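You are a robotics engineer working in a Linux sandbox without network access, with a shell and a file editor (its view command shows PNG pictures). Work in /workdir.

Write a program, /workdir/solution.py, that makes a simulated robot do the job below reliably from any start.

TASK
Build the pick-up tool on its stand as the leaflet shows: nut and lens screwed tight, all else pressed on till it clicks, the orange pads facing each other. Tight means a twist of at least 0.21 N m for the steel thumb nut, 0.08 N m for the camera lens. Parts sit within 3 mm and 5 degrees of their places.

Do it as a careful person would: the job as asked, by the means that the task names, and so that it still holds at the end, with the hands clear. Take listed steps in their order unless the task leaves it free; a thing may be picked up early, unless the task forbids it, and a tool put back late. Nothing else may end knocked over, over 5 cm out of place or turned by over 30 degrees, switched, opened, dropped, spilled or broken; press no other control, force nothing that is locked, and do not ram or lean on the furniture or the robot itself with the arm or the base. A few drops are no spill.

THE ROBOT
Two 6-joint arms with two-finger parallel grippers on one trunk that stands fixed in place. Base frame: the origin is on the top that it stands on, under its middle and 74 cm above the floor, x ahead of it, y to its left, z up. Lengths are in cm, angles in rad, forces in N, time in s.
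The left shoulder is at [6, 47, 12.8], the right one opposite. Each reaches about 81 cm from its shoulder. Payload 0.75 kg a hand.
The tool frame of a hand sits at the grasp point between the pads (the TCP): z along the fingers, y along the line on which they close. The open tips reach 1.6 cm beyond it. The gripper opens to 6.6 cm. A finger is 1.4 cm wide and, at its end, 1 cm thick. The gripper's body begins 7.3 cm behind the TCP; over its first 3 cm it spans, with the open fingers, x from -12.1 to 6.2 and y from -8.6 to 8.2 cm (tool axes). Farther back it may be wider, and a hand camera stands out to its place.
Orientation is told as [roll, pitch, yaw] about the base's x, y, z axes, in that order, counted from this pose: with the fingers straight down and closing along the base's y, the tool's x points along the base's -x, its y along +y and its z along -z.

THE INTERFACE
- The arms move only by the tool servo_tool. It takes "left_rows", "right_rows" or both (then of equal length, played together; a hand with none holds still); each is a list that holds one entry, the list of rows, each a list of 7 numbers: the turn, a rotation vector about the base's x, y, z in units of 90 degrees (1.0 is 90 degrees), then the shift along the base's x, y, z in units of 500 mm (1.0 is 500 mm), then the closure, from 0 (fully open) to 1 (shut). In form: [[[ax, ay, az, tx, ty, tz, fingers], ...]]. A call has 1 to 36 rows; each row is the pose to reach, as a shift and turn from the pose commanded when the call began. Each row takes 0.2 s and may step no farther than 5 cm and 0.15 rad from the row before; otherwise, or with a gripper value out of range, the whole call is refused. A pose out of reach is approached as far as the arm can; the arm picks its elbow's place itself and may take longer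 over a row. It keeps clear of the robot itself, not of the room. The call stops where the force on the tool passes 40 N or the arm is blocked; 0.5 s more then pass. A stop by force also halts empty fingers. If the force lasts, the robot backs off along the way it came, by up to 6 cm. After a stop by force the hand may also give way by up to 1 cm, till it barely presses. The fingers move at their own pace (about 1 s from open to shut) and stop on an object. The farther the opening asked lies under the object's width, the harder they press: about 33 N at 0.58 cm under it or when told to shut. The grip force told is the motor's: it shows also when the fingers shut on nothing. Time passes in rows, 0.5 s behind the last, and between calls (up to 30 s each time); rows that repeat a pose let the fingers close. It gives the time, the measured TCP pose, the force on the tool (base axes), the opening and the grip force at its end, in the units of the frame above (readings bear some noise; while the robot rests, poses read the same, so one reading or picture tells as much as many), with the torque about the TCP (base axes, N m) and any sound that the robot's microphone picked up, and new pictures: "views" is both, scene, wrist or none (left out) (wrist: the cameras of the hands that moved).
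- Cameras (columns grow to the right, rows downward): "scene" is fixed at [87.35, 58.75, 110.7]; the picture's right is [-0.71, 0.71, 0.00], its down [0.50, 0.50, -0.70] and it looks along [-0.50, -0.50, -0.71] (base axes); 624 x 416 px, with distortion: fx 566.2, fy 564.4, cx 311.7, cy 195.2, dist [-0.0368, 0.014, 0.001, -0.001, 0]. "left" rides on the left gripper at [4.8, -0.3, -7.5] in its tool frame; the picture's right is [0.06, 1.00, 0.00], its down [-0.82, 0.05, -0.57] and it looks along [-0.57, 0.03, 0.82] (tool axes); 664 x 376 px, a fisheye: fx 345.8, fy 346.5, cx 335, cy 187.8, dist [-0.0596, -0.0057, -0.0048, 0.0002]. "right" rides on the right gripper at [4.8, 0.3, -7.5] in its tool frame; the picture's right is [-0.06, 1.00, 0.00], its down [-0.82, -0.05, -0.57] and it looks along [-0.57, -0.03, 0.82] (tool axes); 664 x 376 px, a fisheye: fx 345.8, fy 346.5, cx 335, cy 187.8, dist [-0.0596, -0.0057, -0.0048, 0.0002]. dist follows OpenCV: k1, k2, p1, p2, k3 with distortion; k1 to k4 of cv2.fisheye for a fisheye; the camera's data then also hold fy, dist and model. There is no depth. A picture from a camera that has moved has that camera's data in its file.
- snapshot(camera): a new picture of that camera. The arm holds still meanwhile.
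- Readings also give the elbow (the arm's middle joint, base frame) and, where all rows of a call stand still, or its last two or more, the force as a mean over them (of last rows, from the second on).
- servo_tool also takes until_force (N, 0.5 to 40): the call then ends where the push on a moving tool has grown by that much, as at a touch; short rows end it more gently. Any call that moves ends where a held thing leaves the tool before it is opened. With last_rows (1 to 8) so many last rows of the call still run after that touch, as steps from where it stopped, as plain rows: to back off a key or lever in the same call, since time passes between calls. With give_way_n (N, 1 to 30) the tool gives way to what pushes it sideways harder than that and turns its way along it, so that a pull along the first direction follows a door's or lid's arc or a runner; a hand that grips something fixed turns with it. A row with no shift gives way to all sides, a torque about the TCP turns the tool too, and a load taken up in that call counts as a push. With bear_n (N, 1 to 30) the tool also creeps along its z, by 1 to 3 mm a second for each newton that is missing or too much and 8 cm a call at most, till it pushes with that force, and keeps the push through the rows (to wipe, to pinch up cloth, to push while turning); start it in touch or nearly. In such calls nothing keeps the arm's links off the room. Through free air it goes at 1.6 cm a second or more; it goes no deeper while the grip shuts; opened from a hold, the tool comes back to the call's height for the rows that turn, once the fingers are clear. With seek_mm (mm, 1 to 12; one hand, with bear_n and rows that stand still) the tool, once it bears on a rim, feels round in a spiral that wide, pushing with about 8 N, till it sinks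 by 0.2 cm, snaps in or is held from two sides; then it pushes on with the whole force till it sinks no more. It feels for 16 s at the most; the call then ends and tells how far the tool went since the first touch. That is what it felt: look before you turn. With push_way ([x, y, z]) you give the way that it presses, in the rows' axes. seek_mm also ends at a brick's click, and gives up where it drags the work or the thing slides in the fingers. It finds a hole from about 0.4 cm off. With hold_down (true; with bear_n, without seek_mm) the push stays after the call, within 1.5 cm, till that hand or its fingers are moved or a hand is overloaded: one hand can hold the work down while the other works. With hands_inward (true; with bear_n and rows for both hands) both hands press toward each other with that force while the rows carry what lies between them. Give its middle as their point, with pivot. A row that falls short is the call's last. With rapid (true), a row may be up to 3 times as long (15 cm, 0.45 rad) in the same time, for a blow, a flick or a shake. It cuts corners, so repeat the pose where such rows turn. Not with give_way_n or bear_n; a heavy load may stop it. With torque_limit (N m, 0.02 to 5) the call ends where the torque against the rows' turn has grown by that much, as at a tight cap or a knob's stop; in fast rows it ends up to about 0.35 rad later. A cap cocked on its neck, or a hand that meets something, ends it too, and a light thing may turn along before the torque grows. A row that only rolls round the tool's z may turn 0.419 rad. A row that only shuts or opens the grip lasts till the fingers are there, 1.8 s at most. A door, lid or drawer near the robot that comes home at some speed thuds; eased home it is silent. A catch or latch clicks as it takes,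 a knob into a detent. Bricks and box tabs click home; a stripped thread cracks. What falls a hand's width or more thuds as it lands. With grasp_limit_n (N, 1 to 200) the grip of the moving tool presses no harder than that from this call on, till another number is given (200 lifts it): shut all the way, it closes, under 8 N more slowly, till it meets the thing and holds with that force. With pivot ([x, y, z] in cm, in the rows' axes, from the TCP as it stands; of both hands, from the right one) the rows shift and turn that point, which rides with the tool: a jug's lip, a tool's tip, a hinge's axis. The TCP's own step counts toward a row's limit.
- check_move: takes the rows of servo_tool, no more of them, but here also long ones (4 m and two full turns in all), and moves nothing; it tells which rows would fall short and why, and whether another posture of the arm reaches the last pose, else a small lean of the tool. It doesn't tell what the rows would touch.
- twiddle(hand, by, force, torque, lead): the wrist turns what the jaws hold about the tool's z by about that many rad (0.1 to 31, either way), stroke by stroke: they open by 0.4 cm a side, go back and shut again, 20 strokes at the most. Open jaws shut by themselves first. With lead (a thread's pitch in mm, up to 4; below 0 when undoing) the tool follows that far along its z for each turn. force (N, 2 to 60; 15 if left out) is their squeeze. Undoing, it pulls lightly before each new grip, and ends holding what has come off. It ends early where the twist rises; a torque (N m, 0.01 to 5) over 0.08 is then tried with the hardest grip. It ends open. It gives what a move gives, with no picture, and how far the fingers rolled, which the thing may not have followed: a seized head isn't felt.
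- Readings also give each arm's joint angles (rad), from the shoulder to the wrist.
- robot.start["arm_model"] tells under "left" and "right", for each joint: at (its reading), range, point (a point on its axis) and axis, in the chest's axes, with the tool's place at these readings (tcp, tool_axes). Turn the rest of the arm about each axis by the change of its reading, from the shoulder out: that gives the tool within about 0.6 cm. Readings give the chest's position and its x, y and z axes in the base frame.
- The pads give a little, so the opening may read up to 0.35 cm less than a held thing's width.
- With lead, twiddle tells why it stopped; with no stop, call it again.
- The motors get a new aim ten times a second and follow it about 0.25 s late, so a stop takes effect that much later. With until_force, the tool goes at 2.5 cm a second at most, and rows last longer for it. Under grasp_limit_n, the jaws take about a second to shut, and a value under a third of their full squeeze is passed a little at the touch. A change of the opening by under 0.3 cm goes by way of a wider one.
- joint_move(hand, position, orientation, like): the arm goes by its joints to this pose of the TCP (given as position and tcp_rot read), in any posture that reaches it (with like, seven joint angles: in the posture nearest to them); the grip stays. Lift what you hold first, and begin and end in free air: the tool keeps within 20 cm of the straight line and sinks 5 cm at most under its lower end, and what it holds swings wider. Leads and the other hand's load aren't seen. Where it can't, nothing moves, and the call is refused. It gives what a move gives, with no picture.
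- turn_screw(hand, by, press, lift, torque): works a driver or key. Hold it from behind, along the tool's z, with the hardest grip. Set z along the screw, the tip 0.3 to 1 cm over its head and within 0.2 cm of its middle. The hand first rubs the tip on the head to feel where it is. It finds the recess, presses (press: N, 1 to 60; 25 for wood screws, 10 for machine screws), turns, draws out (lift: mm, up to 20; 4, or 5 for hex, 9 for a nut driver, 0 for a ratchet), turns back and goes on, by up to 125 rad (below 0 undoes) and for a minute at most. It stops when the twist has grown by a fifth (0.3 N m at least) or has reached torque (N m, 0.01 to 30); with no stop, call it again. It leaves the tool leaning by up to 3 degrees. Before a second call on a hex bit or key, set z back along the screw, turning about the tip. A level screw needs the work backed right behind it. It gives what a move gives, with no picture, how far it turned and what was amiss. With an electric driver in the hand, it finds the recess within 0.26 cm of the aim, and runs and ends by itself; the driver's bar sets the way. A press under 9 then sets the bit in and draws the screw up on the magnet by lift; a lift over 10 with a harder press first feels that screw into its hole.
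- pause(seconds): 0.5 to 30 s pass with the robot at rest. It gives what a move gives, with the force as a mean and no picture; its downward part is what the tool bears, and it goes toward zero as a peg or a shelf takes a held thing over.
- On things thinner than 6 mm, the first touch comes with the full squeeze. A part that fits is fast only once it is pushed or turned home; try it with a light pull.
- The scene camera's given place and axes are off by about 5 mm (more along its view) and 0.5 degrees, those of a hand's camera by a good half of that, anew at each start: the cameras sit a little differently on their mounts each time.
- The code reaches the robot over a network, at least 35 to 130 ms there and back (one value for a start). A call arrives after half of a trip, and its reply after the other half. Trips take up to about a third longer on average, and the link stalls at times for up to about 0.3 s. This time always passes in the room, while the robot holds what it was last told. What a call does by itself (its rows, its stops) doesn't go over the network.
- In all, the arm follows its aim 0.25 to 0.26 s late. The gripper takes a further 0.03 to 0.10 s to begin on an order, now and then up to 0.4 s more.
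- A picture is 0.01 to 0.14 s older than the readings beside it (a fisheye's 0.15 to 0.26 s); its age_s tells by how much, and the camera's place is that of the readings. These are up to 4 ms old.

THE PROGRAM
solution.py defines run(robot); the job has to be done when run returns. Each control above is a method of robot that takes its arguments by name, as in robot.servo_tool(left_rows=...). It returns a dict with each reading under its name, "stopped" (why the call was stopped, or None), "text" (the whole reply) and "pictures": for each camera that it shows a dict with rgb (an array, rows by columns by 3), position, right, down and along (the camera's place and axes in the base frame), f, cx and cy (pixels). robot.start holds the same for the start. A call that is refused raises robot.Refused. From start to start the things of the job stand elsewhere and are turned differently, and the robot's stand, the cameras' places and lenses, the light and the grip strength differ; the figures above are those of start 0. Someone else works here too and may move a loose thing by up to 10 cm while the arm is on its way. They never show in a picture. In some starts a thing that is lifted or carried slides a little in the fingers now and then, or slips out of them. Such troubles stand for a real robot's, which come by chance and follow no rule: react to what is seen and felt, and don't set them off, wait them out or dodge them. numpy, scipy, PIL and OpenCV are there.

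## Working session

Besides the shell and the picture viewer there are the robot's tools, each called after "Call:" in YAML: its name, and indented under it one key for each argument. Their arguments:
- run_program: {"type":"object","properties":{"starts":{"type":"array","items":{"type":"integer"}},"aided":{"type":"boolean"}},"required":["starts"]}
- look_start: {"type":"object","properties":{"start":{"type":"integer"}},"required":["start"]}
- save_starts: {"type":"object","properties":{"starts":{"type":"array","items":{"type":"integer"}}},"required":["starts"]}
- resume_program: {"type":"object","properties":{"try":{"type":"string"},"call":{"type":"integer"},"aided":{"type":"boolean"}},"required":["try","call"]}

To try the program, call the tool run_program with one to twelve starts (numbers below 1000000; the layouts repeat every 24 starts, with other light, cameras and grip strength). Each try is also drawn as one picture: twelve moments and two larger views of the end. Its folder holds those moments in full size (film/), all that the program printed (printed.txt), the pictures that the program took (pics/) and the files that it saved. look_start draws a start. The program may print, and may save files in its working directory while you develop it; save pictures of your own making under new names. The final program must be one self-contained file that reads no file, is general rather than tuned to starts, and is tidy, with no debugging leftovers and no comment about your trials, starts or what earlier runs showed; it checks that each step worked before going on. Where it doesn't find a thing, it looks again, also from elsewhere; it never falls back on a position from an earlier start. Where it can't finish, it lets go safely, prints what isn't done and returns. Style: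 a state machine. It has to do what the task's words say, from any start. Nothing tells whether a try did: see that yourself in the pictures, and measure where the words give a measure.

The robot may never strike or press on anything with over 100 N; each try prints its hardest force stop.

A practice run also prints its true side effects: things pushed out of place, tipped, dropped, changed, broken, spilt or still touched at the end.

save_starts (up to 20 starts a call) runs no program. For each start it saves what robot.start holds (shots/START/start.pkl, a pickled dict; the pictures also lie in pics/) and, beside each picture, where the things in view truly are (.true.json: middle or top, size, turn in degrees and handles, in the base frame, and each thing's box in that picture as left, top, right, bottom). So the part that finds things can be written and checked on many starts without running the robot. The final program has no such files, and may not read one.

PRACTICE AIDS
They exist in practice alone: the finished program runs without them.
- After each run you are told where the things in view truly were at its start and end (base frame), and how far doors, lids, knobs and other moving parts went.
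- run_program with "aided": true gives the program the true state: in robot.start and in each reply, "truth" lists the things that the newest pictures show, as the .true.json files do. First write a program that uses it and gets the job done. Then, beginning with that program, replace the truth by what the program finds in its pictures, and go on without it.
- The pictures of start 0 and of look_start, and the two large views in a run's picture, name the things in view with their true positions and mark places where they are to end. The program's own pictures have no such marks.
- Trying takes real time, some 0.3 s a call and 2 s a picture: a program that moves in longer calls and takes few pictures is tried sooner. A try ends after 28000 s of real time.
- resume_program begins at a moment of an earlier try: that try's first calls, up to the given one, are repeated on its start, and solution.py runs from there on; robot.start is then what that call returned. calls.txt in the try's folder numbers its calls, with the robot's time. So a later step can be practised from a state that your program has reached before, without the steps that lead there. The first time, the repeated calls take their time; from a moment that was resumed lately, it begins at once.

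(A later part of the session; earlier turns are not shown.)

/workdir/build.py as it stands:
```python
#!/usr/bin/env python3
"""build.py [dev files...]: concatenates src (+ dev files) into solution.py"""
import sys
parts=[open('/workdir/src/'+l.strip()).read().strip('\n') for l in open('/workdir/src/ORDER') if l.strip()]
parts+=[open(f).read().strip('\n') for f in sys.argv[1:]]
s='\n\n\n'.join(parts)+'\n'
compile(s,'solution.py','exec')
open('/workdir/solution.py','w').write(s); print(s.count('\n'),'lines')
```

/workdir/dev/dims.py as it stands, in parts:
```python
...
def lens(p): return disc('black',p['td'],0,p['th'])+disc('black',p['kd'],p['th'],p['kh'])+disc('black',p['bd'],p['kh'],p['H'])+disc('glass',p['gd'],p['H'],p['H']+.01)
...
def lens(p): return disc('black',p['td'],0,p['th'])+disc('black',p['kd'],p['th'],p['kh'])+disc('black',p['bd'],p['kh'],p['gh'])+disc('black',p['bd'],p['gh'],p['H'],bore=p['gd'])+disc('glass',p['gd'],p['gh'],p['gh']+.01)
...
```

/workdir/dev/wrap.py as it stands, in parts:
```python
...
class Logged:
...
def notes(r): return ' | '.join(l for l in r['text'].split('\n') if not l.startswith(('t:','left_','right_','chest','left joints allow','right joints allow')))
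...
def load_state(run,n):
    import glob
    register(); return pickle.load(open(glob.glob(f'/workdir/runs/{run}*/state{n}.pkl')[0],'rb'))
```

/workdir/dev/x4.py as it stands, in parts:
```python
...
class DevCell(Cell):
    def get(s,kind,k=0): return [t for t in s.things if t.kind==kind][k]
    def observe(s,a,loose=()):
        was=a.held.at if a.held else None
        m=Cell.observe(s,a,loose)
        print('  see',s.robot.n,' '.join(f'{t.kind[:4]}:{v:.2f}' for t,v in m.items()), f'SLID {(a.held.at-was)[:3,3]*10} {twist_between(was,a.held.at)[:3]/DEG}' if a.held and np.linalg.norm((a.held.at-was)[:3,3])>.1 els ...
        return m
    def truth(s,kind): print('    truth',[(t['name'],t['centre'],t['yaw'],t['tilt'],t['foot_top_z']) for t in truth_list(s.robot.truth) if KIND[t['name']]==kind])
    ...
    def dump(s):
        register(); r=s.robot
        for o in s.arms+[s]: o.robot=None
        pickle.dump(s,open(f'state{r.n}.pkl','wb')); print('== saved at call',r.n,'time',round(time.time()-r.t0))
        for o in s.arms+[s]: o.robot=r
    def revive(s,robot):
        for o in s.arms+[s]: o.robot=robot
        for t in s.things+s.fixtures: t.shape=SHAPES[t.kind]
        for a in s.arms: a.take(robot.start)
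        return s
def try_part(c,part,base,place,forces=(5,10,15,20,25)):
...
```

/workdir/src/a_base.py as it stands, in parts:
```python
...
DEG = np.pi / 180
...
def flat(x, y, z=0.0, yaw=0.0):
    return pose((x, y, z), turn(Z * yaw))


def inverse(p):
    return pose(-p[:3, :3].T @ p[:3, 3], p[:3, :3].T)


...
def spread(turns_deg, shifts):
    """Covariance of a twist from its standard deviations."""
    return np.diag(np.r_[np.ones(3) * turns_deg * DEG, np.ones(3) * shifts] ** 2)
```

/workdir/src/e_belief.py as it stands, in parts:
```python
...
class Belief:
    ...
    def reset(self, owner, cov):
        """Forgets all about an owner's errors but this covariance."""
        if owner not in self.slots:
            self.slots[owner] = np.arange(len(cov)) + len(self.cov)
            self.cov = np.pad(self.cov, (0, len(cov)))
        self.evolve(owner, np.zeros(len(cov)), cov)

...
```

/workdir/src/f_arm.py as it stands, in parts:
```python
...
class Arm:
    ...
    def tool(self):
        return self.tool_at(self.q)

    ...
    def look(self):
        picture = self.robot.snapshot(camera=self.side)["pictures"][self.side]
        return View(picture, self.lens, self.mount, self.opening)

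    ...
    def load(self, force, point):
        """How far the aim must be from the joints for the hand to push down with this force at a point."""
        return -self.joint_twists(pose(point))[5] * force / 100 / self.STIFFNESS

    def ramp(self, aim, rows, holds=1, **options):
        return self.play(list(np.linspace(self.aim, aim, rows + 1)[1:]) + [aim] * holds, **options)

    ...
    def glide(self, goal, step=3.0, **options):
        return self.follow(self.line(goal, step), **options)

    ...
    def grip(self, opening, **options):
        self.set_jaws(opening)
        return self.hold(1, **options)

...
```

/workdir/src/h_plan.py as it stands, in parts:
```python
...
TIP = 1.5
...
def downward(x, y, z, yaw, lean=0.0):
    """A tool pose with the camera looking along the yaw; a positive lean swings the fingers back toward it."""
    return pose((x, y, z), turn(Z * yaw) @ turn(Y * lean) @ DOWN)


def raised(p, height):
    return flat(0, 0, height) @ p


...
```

```bash
cd /workdir && cat src/f_arm.py src/g_measure.py
```

```text
# ----------------------------------------------------------------------------------------
# An arm: readings, its camera, and motion in spite of soft joints
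# ----------------------------------------------------------------------------------------

FULL_OPENING = 6.6
MOST_ROWS = 36


class Arm:
    DEAD_BAND = np.array([5, 10, 4.5, 3, 2.5, 5]) * 1e-3
    STIFFNESS = np.array([43, 265, 227, 10.4, 37, 10.4])
    OFFSETS = np.array([1.5, 1.5, 1.5, 1.5, 1.5, 4.0]) * DEG
    WOBBLE = np.array([0.06, 0.08, 0.08, 0.15, 0.15, 0.2]) * DEG

    def __init__(self, robot, side, belief):
        self.robot, self.side, self.belief = robot, side, belief
        self.sign = 1 if side == "left" else -1
        self.shoulder = np.array([6.0, 47.0 * self.sign, 12.8])
        self.lens = Lens(robot.start["pictures"][side])
        axes = np.array([[0.06 * self.sign, 0.998, 0], [-0.817, 0.049 * self.sign, -0.575],
                         [-0.574, 0.034 * self.sign, 0.818]]).T
        self.mount = pose((4.75, -0.29 * self.sign, -7.55), Rotation.from_matrix(axes).as_matrix())
        self.offsets, self.wobble, self.lead, self.sag = np.zeros((4, 6))
        self.closure, self.q, self.held = 0.0, None, None
        belief.reset(self, block_diag(np.diag(self.OFFSETS ** 2), np.diag(self.WOBBLE ** 2), spread(0.3, 0.25)))
        self.take(robot.start)
        self.aim = joints_for(self.shoulder, pose(robot.start[side + "_position"], DOWN))
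        self.free = True

    def correct(self, change):
        self.offsets = self.offsets + change[:6]
        self.wobble = self.wobble + change[6:12]
        self.mount = moved(self.mount, change[12:])

    def take(self, reply):
        """Notes the readings; the farther the joints have moved, the less is known of their wobble."""
        side = self.side
        rotation = Rotation.from_euler("xyz", reply[side + "_tcp_rot"]).as_matrix() @ DOWN
        q = joints_for(self.shoulder, pose(reply[side + "_position"], rotation))
        if self.q is not None:
            way = np.abs(q - self.q)
            kept = np.exp(-way / 0.15 - way.max() / 0.6)
            self.wobble = self.wobble * kept
            noise = np.r_[np.ones(6) * way.max() * (0.015 * DEG) ** 2, (1 - kept ** 2) * self.WOBBLE ** 2, np.zeros(6)]
            self.belief.evolve(self, np.r_[np.ones(6), kept, np.ones(6)], np.diag(noise))
        self.q, self.reply = q, reply
        self.opening = reply[side + "_gripper_width"]
        self.force = np.array(reply[side + "_wrist_force"])
        return reply

    @property
    def tool(self):
        return self.tool_at(self.q)

    def tool_at(self, q):
        return chain(self.shoulder, q + self.offsets + self.wobble)[0]

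    def joints(self, tool):
        """The readings at which the tool truly has this pose."""
        return joints_for(self.shoulder, tool) - self.offsets - self.wobble

    def joint_twists(self, frame):
        """How the tool moves with each joint, as twists in the axes of a frame."""
        _, points, axes = chain(self.shoulder, self.q + self.offsets + self.wobble)
        return adjoint(inverse(frame)) @ np.c_[axes, np.cross(points, axes)].T

    def sight(self, thing):
        """The thing's pose as the camera should see it, and how that depends on what the belief holds."""
        if thing.holder is self:
            seen_at, by_joints = inverse(self.mount) @ thing.at, np.zeros((6, 6))
        else:
            seen_at, by_joints = inverse(self.tool @ self.mount) @ thing.at, self.joint_twists(thing.at)
        return seen_at, {thing: np.eye(6), self: -np.hstack([by_joints, by_joints, adjoint(inverse(seen_at))])}

    def look(self):
        picture = self.robot.snapshot(camera=self.side)["pictures"][self.side]
        return View(picture, self.lens, self.mount, self.opening)

    def rows(self, path):
        start = chain(self.shoulder, self.aim)[0]
        rows, before = [], np.zeros(3)
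        for q in path:
            tool = chain(self.shoulder, q)[0]
            vector = turn_vector(tool[:3, :3] @ start[:3, :3].T)
            before = min(vector, vector - 2 * np.pi * unit(vector), key=lambda v: np.linalg.norm(v - before))
            rows.append(np.r_[before / (np.pi / 2), (tool[:3, 3] - start[:3, 3]) / 50, self.closure].tolist())
        return {self.side + "_rows": [rows]}

    def paced(self, start, stops, share=1.0):
        """The stops, with as many rows between them as keep each step within a share of what a row may take."""
        path = []
        for end in stops:
            tools = [chain(self.shoulder, q)[0] for q in np.linspace(start, end, 2 + int(np.abs(end - start).max() / 0.2))]
            steps = np.array([twist_between(a, b) for a, b in zip(tools, tools[1:])])
            turning = 0.4 if np.abs(end - start)[:5].max() < 1e-9 else 0.14
            longest = max(np.linalg.norm(steps[:, :3], axis=1).max() / turning, np.linalg.norm(steps[:, 3:], axis=1).max() / 4.6)
            path += list(np.linspace(start, end, 2 + int(len(steps) * longest / share))[1:])
            start = end
        return path

    def play(self, path, **options):
        """Moves the joints' aim along a path; true if it was run to its end."""
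        path = self.paced(self.aim, path)
        for first in range(0, len(path), MOST_ROWS):
            part = path[first:first + MOST_ROWS]
            reply = self.take(self.robot.servo_tool(**self.rows(part), views="none", **options))
            self.aim, self.free = part[-1], False
            if reply["stopped"] or "out of reach" in reply["text"]:
                self.aim = self.q
                return False
        return True

    def aims(self, path):
        """The aims that take the joints along a path: ahead of them by their sag and their dead band."""
        if self.free:
            self.sag = self.aim - self.q - self.lead
        aims = []
        for before, q in zip([self.q] + path, path):
            self.lead = np.clip(self.lead + 3 * (q - before), -self.DEAD_BAND, self.DEAD_BAND)
            aims.append(q + self.lead + self.sag)
        return aims

    def follow(self, path, holds=1, **options):
        """Moves the joints along a path in free air; true if they got to its end."""
        aims = self.aims(path)
        self.free = self.play(aims + aims[-1:] * holds, **options)
        return self.free

    def load(self, force, point):
        """How far the aim must be from the joints for the hand to push down with this force at a point."""
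        return -self.joint_twists(pose(point))[5] * force / 100 / self.STIFFNESS

    def ramp(self, aim, rows, holds=1, **options):
        return self.play(list(np.linspace(self.aim, aim, rows + 1)[1:]) + [aim] * holds, **options)

    def roll(self, angle, rows=1, holds=0, **options):
        return self.ramp(self.aim + np.r_[np.zeros(5), angle], rows, holds, **options)

    def reset_aim(self):
        """Makes the aim known again by naming a pose outright."""
        goal = chain(self.shoulder, self.q + self.sag)[0]
        angles = Rotation.from_matrix(goal[:3, :3] @ DOWN).as_euler("xyz")
        aim = self.q + self.sag
        self.take(self.robot.joint_move(hand=self.side, position=goal[:3, 3].tolist(), orientation=angles.tolist()))
        self.aim, self.free = aim, False

    def line(self, goal, step, start=None):
        """Joint readings along a straight line to a pose."""
        start = self.tool if start is None else start
        shift, turning = goal[:3, 3] - start[:3, 3], turn_vector(goal[:3, :3] @ start[:3, :3].T)
        n = int(max(np.linalg.norm(shift) / step, np.linalg.norm(turning) / 0.11)) + 1
        return [self.joints(pose(start[:3, 3] + shift * k / n, turn(turning * k / n) @ start[:3, :3]))
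                for k in range(1, n + 1)]

    def glide(self, goal, step=3.0, **options):
        return self.follow(self.line(goal, step), **options)

    def can_follow(self, path):
        few = [path[k] for k in np.unique(np.linspace(0, len(path) - 1, 30).astype(int))]
        try:
            return "every row is in reach" in self.robot.check_move(**self.rows(few))["text"]
        except self.robot.Refused:
            return False

    def hold(self, rows, **options):
        free = self.free
        done = self.play([self.aim] * rows, **options)
        self.free = free and done
        return done

    def grip(self, opening, **options):
        self.set_jaws(opening)
        return self.hold(1, **options)

    def set_jaws(self, opening):
        """Sets the opening that the next rows ask for."""
        self.closure = float(np.clip(1 - opening / FULL_OPENING, 0, 1))
# ----------------------------------------------------------------------------------------
# Measuring with a hand's camera
# ----------------------------------------------------------------------------------------


def model_doubt(shape, seen_at):
    """What a fit may be off by however many edge points agree."""
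    middle = pose((shape.low + shape.high) / 2)
    ray = inverse(seen_at @ middle)[:3, 3]
    distance, ray = np.linalg.norm(ray), unit(ray)
    pixel = distance / 346
    share = (0.3 * pixel + 0.008) / (shape.high - shape.low).max()
    shifts = np.eye(3) * (0.25 * pixel + 0.005) ** 2 + np.outer(ray, ray) * (distance * share) ** 2
    return adjoint(middle) @ block_diag(np.eye(3) * (1.5 * share) ** 2, shifts) @ adjoint(middle).T


def in_view(view, shape, seen_at):
    """The share of a shape's bounding box that the picture shows."""
    grid = np.stack(np.meshgrid(*np.linspace(shape.low, shape.high, 4).T), -1).reshape(-1, 3)
    return sample(view.clear, view.lens.project(apply(seen_at, grid)), cv2.INTER_NEAREST).mean()


def try_fit(arm, view, thing, others=(), extra_doubt=0):
    guess, jacobians = arm.sight(thing)
    doubt = arm.belief.doubt(jacobians) + model_doubt(thing.shape, guess) + extra_doubt
    by_twist = pixel_jacobian(arm.lens, guess, np.array([(thing.shape.low + thing.shape.high) / 2]))[0]
    reach = 3 * np.sqrt(np.linalg.eigvalsh(by_twist @ doubt @ by_twist.T)[-1])
    hiders = [(other.shape, arm.sight(other)[0]) for other in others if other is not thing]
    return Fit(view, thing.shape, guess, doubt, min(reach, 45) * (reach > 4), hiders,
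               thing.holder is None and thing.at[2, 3] < 0.5)


def take_in(arm, thing, fit):
    guess, jacobians = arm.sight(thing)
    soften = np.linalg.inv(np.eye(6) + fit.information @ model_doubt(thing.shape, guess))
    pull = fit.information @ twist_between(guess, fit.seen_at) + fit.pull
    arm.belief.learn(jacobians, soften @ fit.information, soften @ pull)


FINGER_EDGES = np.array([[(0.91, 0, 1.5), (-0.09, 0, 1.5)], [(-0.09, 0, 1.5), (-0.86, 0, -3.0)],
                         [(1.75, 1.08, -2.0), (0.91, 0.06, 1.5)]])


def sight_fingers(arm, view):
    """Finds how the camera sits on the hand from the outline of the open fingers; true if it matched."""
    ends = np.vstack([FINGER_EDGES + (0, arm.opening / 2, 0), (FINGER_EDGES + (0, arm.opening / 2, 0))[:, ::-1] * (1, -1, 1)])
    share = np.linspace(0.12, 0.88, 14)[:, None, None]
    points = (ends[:, 0] + share * (ends[:, 1] - ends[:, 0])).reshape(-1, 3)
    along = np.tile(ends[:, 1] - ends[:, 0], (len(share), 1))
    dark = cv2.GaussianBlur(np.minimum(view.image.mean(2), 105), (0, 0), 0.6)
    seen_at = guess = inverse(arm.mount)
    jacobians = {arm: np.hstack([np.zeros((6, 12)), -adjoint(arm.mount)])}
    prior = np.linalg.inv(4 * arm.belief.doubt(jacobians))
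    for reach in (24, 16, 10, 6, 4, 2, 2):
        pixels = arm.lens.project(apply(seen_at, points))
        normals = unit(arm.lens.project(apply(seen_at, points + 0.01 * along)) - pixels)[:, ::-1] * (1, -1)
        offsets = np.arange(-reach, reach + 0.1, 0.25)
        at = pixels[:, None] + normals[:, None] * offsets[:, None]
        step = sample(dark, at - 0.7 * normals[:, None]) - sample(dark, at + 0.7 * normals[:, None])
        miss, sharp = offsets[step.argmax(1)], step.max(1) > 7
        jacobian = np.einsum("nk,nkj->nj", normals, pixel_jacobian(arm.lens, seen_at, points))
        scaled = jacobian.T * sharp / (1 + (miss / (0.4 * reach)) ** 2)
        information = scaled @ jacobian
        seen_at = moved(seen_at, np.linalg.solve(information + prior, scaled @ miss + prior @ twist_between(seen_at, guess)))
    if np.mean(sharp & (np.abs(miss) < 0.8)) < 0.8:
        return False
    information = np.linalg.solve(np.eye(6) + information @ spread(0.6, 0.04), information)
    arm.belief.learn(jacobians, information, information @ twist_between(guess, seen_at))
    return True


GOOD_FIT = 0.45


def looseness(thing):
    """How far a thing may have slid in the jaws, or been nudged where it stands."""
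    if thing.holder is None:
        return spread([0.3, 0.3, 4], [0.3, 0.3, 0.03])
    carry = adjoint(inverse(thing.at))
    return carry @ spread([1, 7, 2], [0.35, 0.04, 0.35]) @ carry.T


def track(arm, view, thing, others, loose=None):
    """Refines the belief on a thing that should be in view; gives the share of its edges that were found."""
    fit = try_fit(arm, view, thing, others)
    if loose is not None:
        wide = try_fit(arm, view, thing, others, loose)
        if wide.support > max(fit.support + 0.04, GOOD_FIT):
            arm.belief.evolve(thing, np.ones(6), loose)
            fit = wide
    if fit.support > GOOD_FIT and fit.count > 8:
        take_in(arm, thing, fit)
    return fit.support
```

```bash
cd /workdir && cat src/h_plan.py src/i_cell.py dev/wrap.py dev/x4.py dev/x3a.py dev/load.py
```

```text
# ----------------------------------------------------------------------------------------
# Room for the hand, reach, routes and the choice of grips
# ----------------------------------------------------------------------------------------

TIP = 1.5
JOINT_LOW = np.array([-2.95, -1.75, 0.25, -2.9, 0.2, -2.9])
JOINT_HIGH = np.array([2.95, 1.18, 3.05, 2.9, 2.14, 2.9])
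ROUND = np.arange(24) * 15 * DEG
HALVES, QUARTERS = ROUND[::12], ROUND[::6]

# How a part is gripped (height of the fingertips on it, width, yaws of the hand), the turns that leave it
# looking the same, and how far above its seat it first meets its counterpart.
Handling = namedtuple("Handling", "tips width yaws turns entry")
HANDLING = {
    "plate": Handling(1.05, 3.8, ROUND, [0.0], 3.7),
    "nut": Handling(0.6, 2.75, ROUND, ROUND, 1.2),
    "blue coupling": Handling(0.9, 1.39, ROUND, ROUND, 0.9),
    "red coupling": Handling(0.9, 1.39, ROUND, ROUND, 0.9),
    "vacuum block": Handling(1.0, 1.8, HALVES, HALVES, 0.6),
    "gripper body": Handling(1.8, 2.6, HALVES, HALVES, 0.6),
    "camera": Handling(2.2, 4.0, QUARTERS, QUARTERS, 0.6),
    "lens": Handling(0.85, 3.87, ROUND, ROUND, 0.83),
    "cup": Handling(0.5, 1.82, ROUND, ROUND, 0.7),
    "finger": Handling(2.2, 1.38, HALVES, [0.0], 0.8),
    "ring light": Handling(0.25, 5.78, ROUND, ROUND, 1.5),
    "diffuser": Handling(0.25, 5.77, ROUND, ROUND, 0.7),
}


def downward(x, y, z, yaw, lean=0.0):
    """A tool pose with the camera looking along the yaw; a positive lean swings the fingers back toward it."""
    return pose((x, y, z), turn(Z * yaw) @ turn(Y * lean) @ DOWN)


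def raised(p, height):
    return flat(0, 0, height) @ p


def jaw_points(opening):
    points = []
    for z in (TIP, 0.9, 0.0, -1.2, -2.4, -3.6, -4.8, -6.0):
        up = TIP - z
        thickness = max(1.0, 0.3 + 0.33 * up) if z > -3.6 else 3.4
        xs = np.linspace(min(-0.7, -0.1 - 0.17 * up), 0.9 + (0.24 if z > -3.6 else 0.32) * up, 4)
        points += [(x, side * (opening / 2 + y), z) for x in xs for y in np.linspace(0, thickness, 3) for side in (-1, 1)]
    return np.array(points)


BODY_POINTS = np.array([(x, y, z) for z in (-7.3, -11.0) for x in np.linspace(-12.1, 6.2, 9) for y in (-3.0, 0.0, 3.0)]
                       + [(x, y, z) for z in (-7.3, -11.0) for x in (-3.0, 0.0, 3.0) for y in (-8.6, -6.0, 6.0, 8.6)]
                       + [(x, y, z) for z in (-15, -20) for x in (-3.5, 3.5) for y in (-3.5, 3.5)])


def room(points, things, stretch=1):
    """The least distance between the points and the things."""
    least = 9.0
    middle = (points.min(0) + points.max(0))[:2] / 2
    radius = np.linalg.norm(points[:, :2] - middle, axis=1).max()
    lowest = points[:, 2].min()
    for thing in things:
        shape, at = thing.footprint()
        if np.linalg.norm(at[:2, 3] - middle) < radius + shape.radius + 4 and lowest < at[2, 3] + shape.high[2] + 4:
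            least = min(least, shape.distance(apply(inverse(at), points), stretch).min())
    return least


def strain(arm, tool):
    """A cost for the joints' nearness to their ends; infinite beyond them."""
    q = arm.joints(tool)
    margin = np.minimum(q - JOINT_LOW, JOINT_HIGH - q)
    if margin.min() < 0:
        return np.inf
    return np.maximum(0, 1 - margin / (0.3, 0.1, 0.8, 0.3, 0.15, 0.8)) ** 2 @ (1, 1, 4, 1, 1, 1)


def hand_cost(arm, tool, opening, things):
    """A cost for a pose of the hand among the things; infinite where it cannot be."""
    cost = strain(arm, tool)
    if cost == np.inf:
        return cost
    body = apply(tool, BODY_POINTS)
    jaw_room = room(apply(tool, jaw_points(opening)), things, 3)
    body_room = min(room(body, things), body[:, 2].min())
    if jaw_room < 0.05 or body_room < 0.3:
        return np.inf
    return cost + 6 * max(0, 1 - jaw_room / 0.9) ** 2 + 4 * max(0, 1 - body_room / 3) ** 2


def within_reach(arm, tool):
    """The pose, drawn toward the shoulder if the arm would be stretched there."""
    wrist = tool[:3, 3] - tool[:3, 2] * HAND - arm.shoulder
    allowed = np.sqrt(max(58.8 ** 2 - wrist[2] ** 2, 1.0))
    return flat(*wrist[:2] * min(0, allowed / np.hypot(*wrist[:2]) - 1)) @ tool


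def route(arm, goal, things):
    """Joint readings that take the hand and what it holds over the things to a pose; None if there is no way."""
    points = np.vstack([jaw_points(arm.opening)[::5], BODY_POINTS])
    if arm.held:
        points = np.vstack([points, apply(arm.held.at, arm.held.shape.hull)])

    def clearance(q):
        placed = apply(arm.tool_at(q), points)
        return min(room(placed, things), placed[:, 2].min())

    ends = [arm.tool, goal]
    at_ends = [clearance(arm.joints(end)) for end in ends]

    def want(q):
        """How much nearer to the things a pose is than it should be, so far from the route's ends."""
        away = [np.linalg.norm((arm.tool_at(q) - end)[:2, 3]) for end in ends]
        return min(2.5, *(np.array(at_ends) + 0.4 * np.array(away))) - clearance(q)

    best, least = None, 2.0
    for detour in (None, (26, 20), (24, 36)):
        for height in (0, 10, 14, 18, 22, 27):
            stops = [raised(end, max(0, height - end[2, 3])) for end in ends]
            if detour:
                middle = arm.tool_at((arm.q + arm.joints(goal)) / 2)
                stops.insert(1, pose((detour[0], detour[1] * arm.sign, max(height, 10)), middle[:3, :3]))
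            stops = [within_reach(arm, stop) for stop in stops]
            across = arm.paced(arm.joints(stops[0]), [arm.joints(stop) for stop in stops[1:]], 0.8)
            path = arm.line(stops[0], 3.0) + across + arm.line(goal, 3.0, stops[-1])
            wanting = max(want(q) for q in path)
            if wanting < 0.2:
                return path
            if wanting < least - 0.2 and min(map(clearance, path)) > min(0.5, *at_ends) - 0.1:
                best, least = path, wanting
    return best
# ----------------------------------------------------------------------------------------
# The work cell: what stands where, and the skills of the hands
# ----------------------------------------------------------------------------------------


class Trouble(Exception):
    """A step did not go as it should."""


Plan = namedtuple("Plan", "cost arm grip turn")


class Cell:
    def __init__(self, robot):
        self.robot, self.belief = robot, Belief()
        self.arms = [Arm(robot, side, self.belief) for side in ("left", "right")]
        self.fixtures = [Thing("pole", flat(0, 0))] + [Thing("arm base", flat(*arm.shoulder[:2])) for arm in self.arms]
        self.things = []

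    def obstacles(self, but=None):
        return self.fixtures + [thing for thing in self.things if thing.holder is None and thing is not but]

    def observe(self, arm, loose=()):
        """Takes a picture and refines the belief on the things near by; gives how well each one matched."""
        view = arm.look()
        matches = {}
        seen = [(thing, arm.sight(thing)[0]) for thing in self.things if thing.holder in (None, arm)]
        seen = [(thing, np.linalg.norm(at[:3, 3])) for thing, at in seen
                if in_view(view, thing.shape, at) > (0.05 if thing.holder or thing.kind == "plate" else 0.3)]
        for thing, distance in sorted(seen, key=lambda s: (s[0].holder is None, -s[0].shape.radius)):
            if distance < 32:
                near = [other for other, _ in seen if other.holder or not thing.holder and gap(other, thing) < 6]
                matches[thing] = track(arm, view, thing, near, looseness(thing) if thing.holder or thing in loose else None)
        return matches

    def travel(self, arm, goal):
        for other in self.arms:
            if other is not arm:
                self.park(other)
        self.go(arm, goal)

    def go(self, arm, goal):
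        path = route(arm, within_reach(arm, goal), self.obstacles())
        if path is None:
            raise Trouble(f"the {arm.side} hand has no way there")
        if not arm.follow(path, holds=2):
            raise Trouble(f"the {arm.side} arm stopped on its way")

    def park(self, arm):
        goal = downward(28, 40 * arm.sign, 22, 0)
        if np.linalg.norm((arm.tool - goal)[:3, 3]) > 3:
            self.go(arm, goal)

    def plans(self, part, seat):
        """The ways to grip a part so that it can be put on its seat, the best first."""
        how = HANDLING[part.kind]
        opening = min(how.width + 1.2, FULL_OPENING)
        around, others = self.obstacles(), self.obstacles(part)
        seated = Thing(part.kind, seat)
        plans = []
        for lean in (0, -12, 12, -24, 24, -36):
            for arm in self.arms:
                placing = {}
                for yaw in how.yaws:
                    grip = downward(0, 0, how.tips + TIP, yaw, lean * DEG)
                    picking = hand_cost(arm, part.at @ grip, opening, around) + (lean / 12) ** 2
                    for angle in how.turns if picking < np.inf else ():
                        key = round((yaw + angle) / DEG) % 360
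                        if key not in placing:
                            tool = seat @ flat(0, 0, 0, angle) @ grip
                            placing[key] = (hand_cost(arm, tool, opening - 0.4, others + [seated])
                                            + strain(arm, raised(tool, how.entry + 1)) + self.view_cost(arm, tool))
                        plans.append(Plan(picking + placing[key], arm, grip, angle))
            if any(plan.cost < 3 for plan in plans):
                break
        return sorted((plan for plan in plans if plan.cost < np.inf), key=lambda plan: plan.cost)

    def view_cost(self, arm, tool):
        """A cost for how little of the stand the camera would see."""
        points = apply(inverse(tool @ arm.mount) @ self.stand.at, [(x, y, STAND_TOP) for x in range(-9, 10, 3) for y in (-4, 0, 4)])
        pixels = arm.lens.project(points)
        return 1.5 * (1 - np.mean((pixels > (60, 0)).all(1) & (pixels < (600, 230)).all(1)))

    def pick(self, part, plan):
        arm, how = plan.arm, HANDLING[part.kind]
        clear = part.shape.high[2] - how.tips
        arm.set_jaws(FULL_OPENING)
        self.travel(arm, raised(part.at @ plan.grip, clear + 4))
        if self.observe(arm, [part]).get(part, 0) < GOOD_FIT:
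            raise Trouble(f"the {part.kind} is not where it was")
        arm.set_jaws(how.width + 1.2)
        arm.glide(raised(part.at @ plan.grip, clear + 0.7), 0.8, holds=2)
        self.observe(arm)
        arm.glide(part.at @ plan.grip, 0.25)
        arm.grip(0, grasp_limit_n=200)
        if abs(arm.opening - how.width + 0.1) > 0.4:
            raise Trouble(f"the grip on the {part.kind} failed")
        self.attach(arm, part)
        arm.glide(raised(arm.tool, 3), 0.8)

    def attach(self, arm, part):
        part.at = inverse(arm.tool) @ part.at
        part.at[1, 3] -= apply(part.at, (0, 0, HANDLING[part.kind].tips + TIP))[1]
        part.holder, arm.held = arm, part
        carry = adjoint(inverse(part.at))
        self.belief.reset(part, carry @ spread([0.7, 1.5, 1], [0.12, 0.05, 0.12]) @ carry.T)

    def miss(self, arm, seat):
        """Where the held part is, in its seat's axes."""
        return (inverse(seat) @ arm.tool @ arm.held.at)[:3, 3]

    def bring(self, arm, seat):
        """Takes the held part to just above where it meets its counterpart; seat() gives the seat's pose."""
        part = arm.held
        entry = HANDLING[part.kind].entry

        def tool(height):
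            return raised(seat(), height) @ inverse(part.at)

        self.travel(arm, tool(entry + 3))
        self.observe(arm)
        arm.glide(tool(entry + 1.3), 0.5, holds=2)
        self.observe(arm)
        arm.glide(tool(entry + 0.35), 0.12)

    def release(self, arm):
        part = arm.held
        part.at, part.holder, arm.held = arm.tool @ part.at, None, None
        self.belief.reset(part, spread(1, 0.15))
        arm.grip(arm.opening + 1.1)
        arm.glide(raised(arm.tool, part.shape.high[2] - HANDLING[part.kind].tips + 1.5), 0.7, holds=2)
import pickle, time, sys, traceback
np.set_printoptions(precision=2,suppress=True,linewidth=170)
class Logged:
    def __init__(s,robot,n=0):
        s.Refused=robot.Refused; s._r=robot; s.start=robot.start; s.n=n; s.f=open('calls.pkl','wb'); s.truth={}; s.last=robot.start; s._rec('start',{},robot.start); s.t0=time.time()
    def _rec(s,name,kw,r):
        pickle.dump((s.n,name,kw,r),s.f); s.f.flush()
        if r.get('truth') and r.get('pictures'): s.truth=r['truth']
    def __getattr__(s,name):
        def call(**kw):
            s.n+=1
            r=getattr(s._r,name)(**kw); s._rec(name,kw,r)
            if 'left_position' in r: s.last=r
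            return r
        return call
def notes(r): return ' | '.join(l for l in r['text'].split('\n') if not l.startswith(('t:','left_','right_','chest','left joints allow','right joints allow')))
KIND={'adapter plate':'plate','steel thumb nut':'nut','red air coupling':'red coupling','blue air coupling':'blue coupling','black camera':'camera','camera lens':'lens','ring light':'ring light','white diffuser':'diffuser','gripper body':'gripper body','vacuum block':'vacuum block','gripper finger':'finger','suction cup':'cup','finger rest':'rest'}
def true_pose(t):
    return flat(t['centre'][0],t['centre'][1],t['foot_top_z'][0],t['yaw']*DEG)@flat(-0.15*(t['name']=='gripper finger'),0)
def truth_list(tr):
    if isinstance(tr,dict): tr=tr.get('things') or [t for v in tr.values() if isinstance(v,list) for t in v]
    return [t for t in tr if t['name'] in KIND]
def register():
    import types
    m=types.ModuleType('<run_path>'); m.__dict__.update(globals()); sys.modules['<run_path>']=m
def load_state(run,n):
    import glob
    register(); return pickle.load(open(glob.glob(f'/workdir/runs/{run}*/state{n}.pkl')[0],'rb'))
import json,glob
class DevCell(Cell):
    def get(s,kind,k=0): return [t for t in s.things if t.kind==kind][k]
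    def observe(s,a,loose=()):
        was=a.held.at if a.held else None
        m=Cell.observe(s,a,loose)
        print('  see',s.robot.n,' '.join(f'{t.kind[:4]}:{v:.2f}' for t,v in m.items()), f'SLID {(a.held.at-was)[:3,3]*10} {twist_between(was,a.held.at)[:3]/DEG}' if a.held and np.linalg.norm((a.held.at-was)[:3,3])>.1 else '')
        return m
    def truth(s,kind): print('    truth',[(t['name'],t['centre'],t['yaw'],t['tilt'],t['foot_top_z']) for t in truth_list(s.robot.truth) if KIND[t['name']]==kind])
    def rep(s,tag,a,seat):
        d=inverse(seat)@a.tool@a.held.at
        print(f'  {tag} #{s.robot.n} t={a.reply["t"]}',np.r_[d[:3,3]*10,np.degrees([np.arctan2(d[0,2],d[2,2]),np.arctan2(d[1,2],d[2,2]),yaw_of(d)])].round(1),'F',a.force,'lag',((a.aim-a.q)*1e3).round().astype(int),'w',a.opening,notes(a.reply))
    def dump(s):
        register(); r=s.robot
        for o in s.arms+[s]: o.robot=None
        pickle.dump(s,open(f'state{r.n}.pkl','wb')); print('== saved at call',r.n,'time',round(time.time()-r.t0))
        for o in s.arms+[s]: o.robot=r
    def revive(s,robot):
        for o in s.arms+[s]: o.robot=robot
        for t in s.things+s.fixtures: t.shape=SHAPES[t.kind]
        for a in s.arms: a.take(robot.start)
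        return s
def try_part(c,part,base,place,forces=(5,10,15,20,25)):
    t0=time.time(); plans=c.plans(part,base.at@place); p=plans[0]; a=p.arm
    print('PART',part.kind,part.at[:2,3],a.side,'cost',round(p.cost,2),'yaw',round(yaw_of(part.at@p.grip@pose((0,0,0),DOWN))/DEG),round(yaw_of(base.at@place@flat(0,0,0,p.turn)@p.grip@pose((0,0,0),DOWN))/DEG),'lean',round(np.degrees(np.arccos(-p.grip[2,2]))),'plan time',round(time.time()-t0,1))
    c.pick(part,p); print('  width',a.opening)
    seat=lambda: base.at@place@flat(0,0,0,p.turn)
    c.bring(a,seat); c.rep('over',a,seat()); c.dump()
    a.glide(seat()@inverse(part.at),.12); c.rep('down',a,seat())
    if c.miss(a,seat())[2]>HANDLING[part.kind].entry-.15:
        a.hold(3,bear_n=8,seek_mm=4); c.rep('seek',a,seat())
        a.free=False; a.glide(seat()@inverse(part.at),.12); c.rep('down',a,seat())
    base_aim=a.aim
    for F in forces if 'snap' not in a.reply['text'] else ():
        ok=a.ramp(base_aim+a.load(F,seat()[:3,3]),3,1); c.rep(f'push{F}',a,seat())
        if 'snap' in a.reply['text'] or not ok: break
    a.ramp(base_aim,2,1); a.free=False
    c.release(a); c.observe(a,[part]); c.truth(part.kind)
    d=inverse(seat())@part.at; print('  seated at',d[:3,3]*10,turn_vector(d[:3,:3])/DEG); c.dump()
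class Dev: pass
def run(robot):
    robot=Logged(robot,385); c=load_state('027',385).revive(robot)
    cam=c.get('camera'); lens=c.get('lens')
    a=c.arms[0]; seat=cam.at@flat(0,0,4.17)
    start=downward(*seat[:2,3],seat[2,3]+1.45+TIP,30*DEG)
    def p(tag): 
        if tag=='roll' or notes(a.reply).strip(): print(' ',tag,robot.n,a.reply['t'],(a.tool-start)[:3,3]*10,((a.aim-a.q)*1e3).round(1),a.opening,a.reply['left_torque'],notes(a.reply))
    a.glide(start,.2); stops=0
    for i in range(14):
        base=a.aim.copy(); q=a.q.copy(); print('stroke',i,(a.tool-start)[:3,3]*10)
        a.grip(0,grasp_limit_n=12); p('close'); a.ramp(a.aim+a.load(4,seat[:3,3]),1,0); p('load'); q0=a.q[5]
        ok=a.roll(3.0,torque_limit=.08); p('roll')
        if not ok: a.ramp(np.r_[base[:5],a.q[5]]+a.load(4,seat[:3,3]),1,0); p('restore'); stops+=1
        a.grip(5.0); p('open'); a.free=False; a.lead[1]=.012
        if i>3: a.look(); c.truth('lens'); c.truth('camera')
        path=a.paced(a.q,[a.joints(start)]); aims=a.aims([a.joints(start)]); a.play([np.r_[aims[-1][:5],a.aim[5]],aims[-1],aims[-1]]); a.free=True; p('back')
        if stops>1: break
    c.dump()
import sys,glob,pickle,json,time
sys.path.insert(0,'/workdir'); sys.path.insert(0,'/workdir/dev')
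from mont import mont
ORDER=[l.strip() for l in open('/workdir/src/ORDER') if l.strip()]
for _f in ORDER: exec(compile(open('/workdir/src/'+_f).read(),'/workdir/src/'+_f,'exec'))
np.set_printoptions(precision=2,suppress=True,linewidth=170)
def read_pose(r,h): return pose(r[h+'_position'],Rotation.from_euler('xyz',r[h+'_tcp_rot']).as_matrix()@DOWN)
def cam_pose(p):
    u,_,v=np.linalg.svd(np.array([p['right'],p['down'],p['along']],float).T); return pose(p['position'],u@v)
def nominal_mount(h):
    s=1 if h=='right' else -1
    u,_,v=np.linalg.svd(np.array([[-.06*s,.998,0],[-.817,-.049*s,-.575],[-.574,-.034*s,.818]]).T); return pose((4.75,.29*s,-7.55),u@v)
_L={}
def mkview(r,h):
    p=r['pictures'][h]; k=(p['f'],p['cx'])
    if k not in _L: _L[k]=Lens(p)
    v=View(p,_L[k],nominal_mount(h),r[h+'_gripper_width']); v.read=read_pose(r,h); v.cam=v.read@nominal_mount(h); v.h=h; v.r=r; v.rgb=p['rgb']; return v
def old_views(runs=('005_start2','006_start2')):
    out={}
    for run in runs:
        for i,e in enumerate(pickle.load(open(f'/workdir/runs/{run}/log.pkl','rb'))):
            for h in ['left','right']:
                if h in e['r'].get('pictures',{}): out[f'{run[:3]}.{i}{h[0]}']=mkview(e['r'],h)
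    return out
def draw(v,items,size=None,zoom=2,centre=None,on_table=False):
    """items: (shape, seen_at[, colour]); size: crop around first item"""
    pts=[(Outline(v,it[0],it[1]).pixels,it[2] if len(it)>2 else (0,0,255)) for it in items]
    im=np.ascontiguousarray(v.rgb[...,::-1]); o=np.zeros(2); wh=np.array([664,376])*zoom
    if size:
        P=pts[0][0] if len(pts[0][0]) else np.array([[330.,180]]); c=(P.min(0)+P.max(0))/2; wh=np.array(size if np.ndim(size) else (size,size)); zoom=min(wh/(P.max(0)-P.min(0)+24)); o=c-wh/2/zoom
    im=cv2.warpAffine(im,np.array([[1/zoom,0,o[0]],[0,1/zoom,o[1]]]),tuple(int(k) for k in wh),flags=cv2.INTER_CUBIC|cv2.WARP_INVERSE_MAP)
    for P,c in pts:
        for u in (P-o)*zoom: cv2.circle(im,(int(u[0]*16),int(u[1]*16)),16,c,-1,cv2.LINE_AA,4)
    return np.ascontiguousarray(im[::-1,::-1])
def rectify(v,seen_at,z,xr,yr,res=0.02):
    xs,ys=np.meshgrid(np.arange(xr[0],xr[1],res),np.arange(yr[1],yr[0],-res))
    uv=v.lens.project(apply(seen_at,np.dstack([xs,ys,0*xs+z]))).astype(np.float32)
    im=cv2.remap(np.ascontiguousarray(v.rgb[...,::-1]),uv,None,cv2.INTER_CUBIC)
    for x in range(int(xr[0]),int(xr[1])+1):
        for y in range(int(yr[0]),int(yr[1])+1):
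            cv2.drawMarker(im,(int(round((x-xr[0])/res)),int(round((yr[1]-y)/res))),(0,0,255) if x%5==0 and y%5==0 else (0,200,0),cv2.MARKER_CROSS,7)
    return im
SH={'left':np.array([6,47,12.8]),'right':np.array([6,-47,12.8])}
def calls(run):
    f=open(glob.glob(f'/workdir/runs/{run}*/calls.pkl')[0],'rb'); out=[]
    while True:
        try: out.append(pickle.load(f))
        except Exception: return out
def notes(r): return ' | '.join(l for l in r['text'].split('\n') if not l.startswith(('t:','left_','right_','chest','left joints allow','right joints allow')))
exec(open('/workdir/dev/wrap.py').read())
np.set_printoptions(precision=2,suppress=True,linewidth=170)
class Fake:
    def __init__(s,start): s.start=start
def truth_of(start):
    th={}
    for c in ['scene','left','right']:
        for t in json.load(open(f'/workdir/shots/{start%24}/pics/000_{c}.true.json'))['things']: th[(t['name'],tuple(t['centre']))]=t
    return [t for t in th.values() if t['name'] in KIND]
def replay(run):
    """yields (n, arm, view) for each snapshot, keeping the arms' readings up to date"""
    C=calls(run); B=Belief(); arms={h:Arm(Fake(C[0][3]),h,B) for h in SH}
    def gen():
        for n,name,kw,r in C[1:]:
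            if 'left_position' in r:
                for a in arms.values(): a.take(r)
            if name=='snapshot' and kw['camera'] in arms:
                a=arms[kw['camera']]; p=r['pictures'][a.side]; v=View(p,a.lens,a.mount,a.opening); v.rgb=p['rgb']; v.h=a.side; yield n,a,v
    return B,arms,gen()
```

View /workdir/start0/pics/000_scene.png

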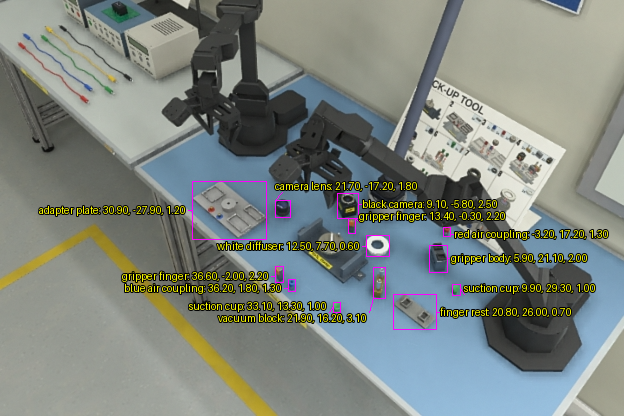

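```bash
cd /workdir && ls runs runs/028_start2 runs/028_start2/film v | head -120; tail -30 runs/028_start2/printed.txt | cut -c1-260
```

```text
runs:
002_start1
004_start1
005_start2
006_start2
007_start2
008_start2
009_start2
010_start2
011_start2
012_start2
013_start2
014_start2
015_start2
016_start2
017_start2
018_start2
019_start2
020_start2
021_start2
022_start2
023_start2
024_start2
025_start2
026_start2
027_start2
028_start2

runs/028_start2:
calls.pkl
calls.txt
film
film.png
pics
printed.txt
solution.py
state432.pkl

runs/028_start2/film:
00_600s.png
01_600s.png
02_632s.png
03_632s.png
04_632s.png
05_666s.png
06_666s.png
07_702s.png
08_702s.png
09_702s.png
10_713s.png
11_713s.png

v:
a.png
lay0.png
lay1.png
m0.png
m1.png
stroke 0 [ 0.22  2.94 -1.99]
  roll 389 647.2 [ 0.17  0.53 -1.14] [ 3.5 -4.8 -6.3  0.8  5.8 15.5] 3.79 [0.13, 0.06, 0.18] 
stroke 1 [ 0.58  1.02 -1.67]
  roll 394 655.5 [ 0.47  0.13 -1.76] [  0.9 -11.6  -3.2  -0.8  -0.9  10.3] 3.83 [-0.23, 0.0, 0.14] 
stroke 2 [-0.15  0.12 -3.74]
  roll 399 665.0 [ 1.09  1.9  -4.06] [ -3.8 -18.8  -8.   -5.1   2.2  13.4] 3.79 [-0.23, -0.08, 0.13] 
stroke 3 [-1.85 -0.34 -0.68]
  roll 404 674.3 [ 0.58  0.33 -1.16] [ -2.8 -12.1  -3.9  -2.9  -1.1  11.8] 3.78 [0.02, -0.02, 0.14] 
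stroke 4 [-0.75  0.13 -1.35]
  roll 409 683.7 [-0.05 -0.18 -1.73] [ -3.2 -13.7  -1.   -2.7   0.7  16.9] 3.84 [0.05, -0.03, 0.13] 
    truth [('camera lens', [12.5, 0.6, 11.5], -162.0, 0, [9.7, 13.3])]
    truth [('black camera', [12.5, 0.6, 7.7], -179.0, 0, [5.2, 10.2])]
stroke 5 [-2.33  0.76 -2.01]
  roll 415 693.3 [ 1.49  0.91 -2.65] [ -3.3 -15.4  -3.5  -6.4   2.1  16.9] 3.79 [0.15, -0.09, 0.11] 
    truth [('camera lens', [12.4, 0.6, 11.5], 28.0, 0, [9.7, 13.3])]
    truth [('black camera', [12.4, 0.6, 7.7], -179.0, 0, [5.2, 10.2])]
stroke 6 [-1.42  1.84 -2.39]
  roll 421 701.7 [-1.92  1.54 -2.72] [0. 0. 0. 0. 0. 0.] 3.83 [0.11, -0.03, -0.32] stopped in row 5 (left hand): the torque grew by the amount asked; the commanded pose is now the measured one
    truth [('camera lens', [12.5, 0.6, 11.5], -22.0, 0, [9.7, 13.3])]
    truth [('black camera', [12.5, 0.6, 7.7], -177.0, 0, [5.2, 10.2])]
stroke 7 [2.46 0.79 7.61]
  roll 428 709.6 [ 1.33 -1.39  3.94] [0. 0. 0. 0. 0. 0.] 3.83 [-0.13, 0.0, -0.26] stopped in row 4 (left hand): the torque grew by the amount asked; the commanded pose is now the measured one
    truth [('camera lens', [12.5, 0.6, 11.5], -24.0, 0, [9.7, 13.3])]
    truth [('black camera', [12.5, 0.6, 7.7], -177.0, 0, [5.2, 10.2])]
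== saved at call 432 time 91
```

```bash
cd /workdir
cat > dev/x3a.py <<'EOF'
class Dev: pass
def run(robot):
    robot=Logged(robot,432); c=load_state('028',432).revive(robot)
    cam=c.get('camera'); lens=c.get('lens'); a=c.arms[0]
    def p(tag): print(' ',tag,robot.n,a.reply['t'],a.tool[:3,3],((a.aim-a.q)*1e3).round(1),a.opening,a.force,notes(a.reply))
    seat=cam.at@flat(0,0,4.47)
    a.glide(downward(*seat[:2,3],seat[2,3]+.95+TIP,30*DEG),.12); p('down')
    a.grip(0,grasp_limit_n=200); p('grip'); base=a.aim
    for F in (6,12,18):
        a.ramp(base+a.load(F,seat[:3,3]),3,1); p(f'push{F}')
    a.look(); c.truth('camera'); c.truth('lens')
    a.ramp(base,2,1); a.free=False; a.grip(5.2); p('open')
    a.glide(raised(a.tool,5),.7,holds=2); p('up')
    if a.held: a.held.holder=None; a.held=None
    lens.at=seat; c.belief.reset(lens,spread(1,.15))
    c.observe(a,[lens]); c.truth('camera'); c.truth('lens'); print('lens at',(inverse(cam.at)@lens.at)[:3,3]); c.dump()
    vac=c.get('vacuum block'); gb=c.get('gripper body')
    try_part(c,c.get('cup',0),vac,flat(1.6,0,5.39),(3,6,9,12,16,20))
    try_part(c,c.get('cup',1),vac,flat(-1.6,0,5.39),(3,6,9,12,16,20))
EOF
python3 build.py dev/wrap.py dev/x4.py dev/x3a.py
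```

```text
1192 lines
```

Call:
resume_program:
  try: "028_start2"
  call: 432
  aided: true

```text
start 2: the program crashed; ended at 734 s after 12 calls; force stops 0; side effects: none; picture: runs/029_start2/film.png
truly, at the start (base frame, cm): adapter plate middle [4.2, 18.1, 1.2], turned -98.0 degrees; steel thumb nut middle [34.8, -1.5, 1.0], turned 118.0 degrees; red air coupling middle [36.9, -11.4, 1.3], turned 116.0 degrees; blue air coupling middle [27.9, 16.1, 1.3], turned 130.0 degrees; black camera middle [41.3, 19.1, 2.5], turned -55.0 degrees; camera lens middle [27.8, 5.3, 1.8], turned -47.0 degrees; ring light middle [16.6, 23.7, 0.8], turned -102.0 degrees; white diffuser middle [19.2, 13.9, 0.6], turned -22.0 degrees; gripper body middle [1.0, -15.8, 2.0], turned 166.0 degrees; vacuum block middle [24.9, -1.9, 3.1], turned 93.0 degrees; gripper finger middle [25.2, -39.0, 2.2], turned 92.0 degrees; suction cup middle [9.3, -34.0, 1.0], turned -90.0 degrees; gripper finger middle [12.2, -22.7, 2.2], turned -109.0 degrees; suction cup middle [36.0, -40.1, 1.0], turned 149.0 degrees; leaflet middle [50.8, -7.9, 13.3], turned -88.0 degrees; finger rest middle [14.2, -31.0, 0.7], turned -90.0 degrees
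truly, at the end (base frame, cm): adapter plate middle [12.6, -6.0, 5.5], turned -88.0 degrees; steel thumb nut middle [12.7, -6.0, 7.6], turned 177.0 degrees; red air coupling middle [8.8, -3.6, 6.4], turned -92.0 degrees; blue air coupling middle [8.9, -6.9, 6.4], turned 164.0 degrees; black camera middle [12.5, 0.6, 7.6], turned -178.0 degrees; camera lens middle [12.5, 0.6, 11.3], turned -16.0 degrees; ring light middle [16.6, 23.7, 0.8], turned -102.0 degrees; white diffuser middle [19.2, 13.9, 0.6], turned -22.0 degrees; gripper body middle [11.0, -12.3, 7.2], turned 92.0 degrees; vacuum block middle [16.1, -12.2, 8.2], turned 92.0 degrees; suction cup middle [9.3, -34.0, 1.0], turned -90.0 degrees; gripper finger middle [12.2, -22.7, 2.2], turned -109.0 degrees; suction cup middle [36.0, -40.1, 1.0], turned 149.0 degrees; finger rest middle [14.2, -31.0, 0.7], turned -90.0 degrees; leaflet middle [50.8, -7.9, 13.3], turned -88.0 degrees
  down 433 714.9 [12.25  0.36 11.93] [  5.8  -9.   22.3 -13.4 -22.7 696.1] 4.96 [ 0.5 -9.   2.2] 
  grip 434 715.9 [12.25  0.37 11.82] [  5.8  -9.5  19.3 -13.4 -19.2 696. ] 3.77 [  1.3 -11.3   4. ] 
  push6 435 717.2 [12.25  0.43 11.84] [  5.5   2.7  25.3 -13.6 -19.9 695.6] 3.77 [-0.7  5.  -0.2] 
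  push12 436 718.6 [12.23  0.5  11.72] [  5.4  13.5  28.5 -13.2 -17.4 695.3] 3.76 [-0.2 -6.8 10.3] 
  push18 437 720.0 [12.22  0.53 11.7 ] [  6.   27.7  30.  -14.6 -10.6 696. ] 3.76 [-0.9 -1.5 10.8] 
    truth [('black camera', [12.5, 0.6, 7.6], -178.0, 0, [5.1, 10.1])]
    truth [('camera lens', [12.5, 0.6, 11.3], -16.0, 0, [9.5, 13.1])]
  open 440 722.3 [12.19  0.64 11.73] [  5.5  -4.7   8.5 -11.8 -19.1 691.2] 5.17 [-0.3  0.7 -1.7] 
  up 441 724.8 [12.01  0.5  17.06] [  4.2 -27.2  18.8 -14.1 -29.9 685.7] 5.17 [-0.7  0.5 -6.1] 
  see 442 stan:0.44 plat:0.78 diff:0.66 came:0.55 lens:0.40 vacu:0.71 nut:0.79 
    truth [('black camera', [12.5, 0.6, 7.6], -178.0, 0, [5.1, 10.1])]
    truth [('camera lens', [12.5, 0.6, 11.3], -16.0, 0, [9.5, 13.1])]
lens at [-0.    0.01  4.46]
== saved at call 442 time 20
PART cup [ 10.05 -33.1 ] right cost 7.81 yaw 30 1 lean 24 plan time 0.7
Traceback (most recent call last):
  File "solution.py", line 1191, in run
    try_part(c,c.get('cup',0),vac,flat(1.6,0,5.39),(3,6,9,12,16,20))
    ~~~~~~~~^^^^^^^^^^^^^^^^^^^^^^^^^^^^^^^^^^^^^^^^^^^^^^^^^^^^^^^^
  File "solution.py", line 1157, in try_part
    c.pick(part,p); print('  width',a.opening)
    ~~~~~~^^^^^^^^
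  File "solution.py", line 1056, in pick
    self.travel(arm, raised(part.at @ plan.grip, clear + 4))
    ~~~~~~~~~~~^^^^^^^^^^^^^^^^^^^^^^^^^^^^^^^^^^^^^^^^^^^^^
  File "solution.py", line 1008, in travel
    self.go(arm, goal)
    ~~~~~~~^^^^^^^^^^^
  File "solution.py", line 1015, in go
    raise Trouble(f"the {arm.side} arm stopped on its way")
<run_path>.Trouble: the right arm stopped on its way
```

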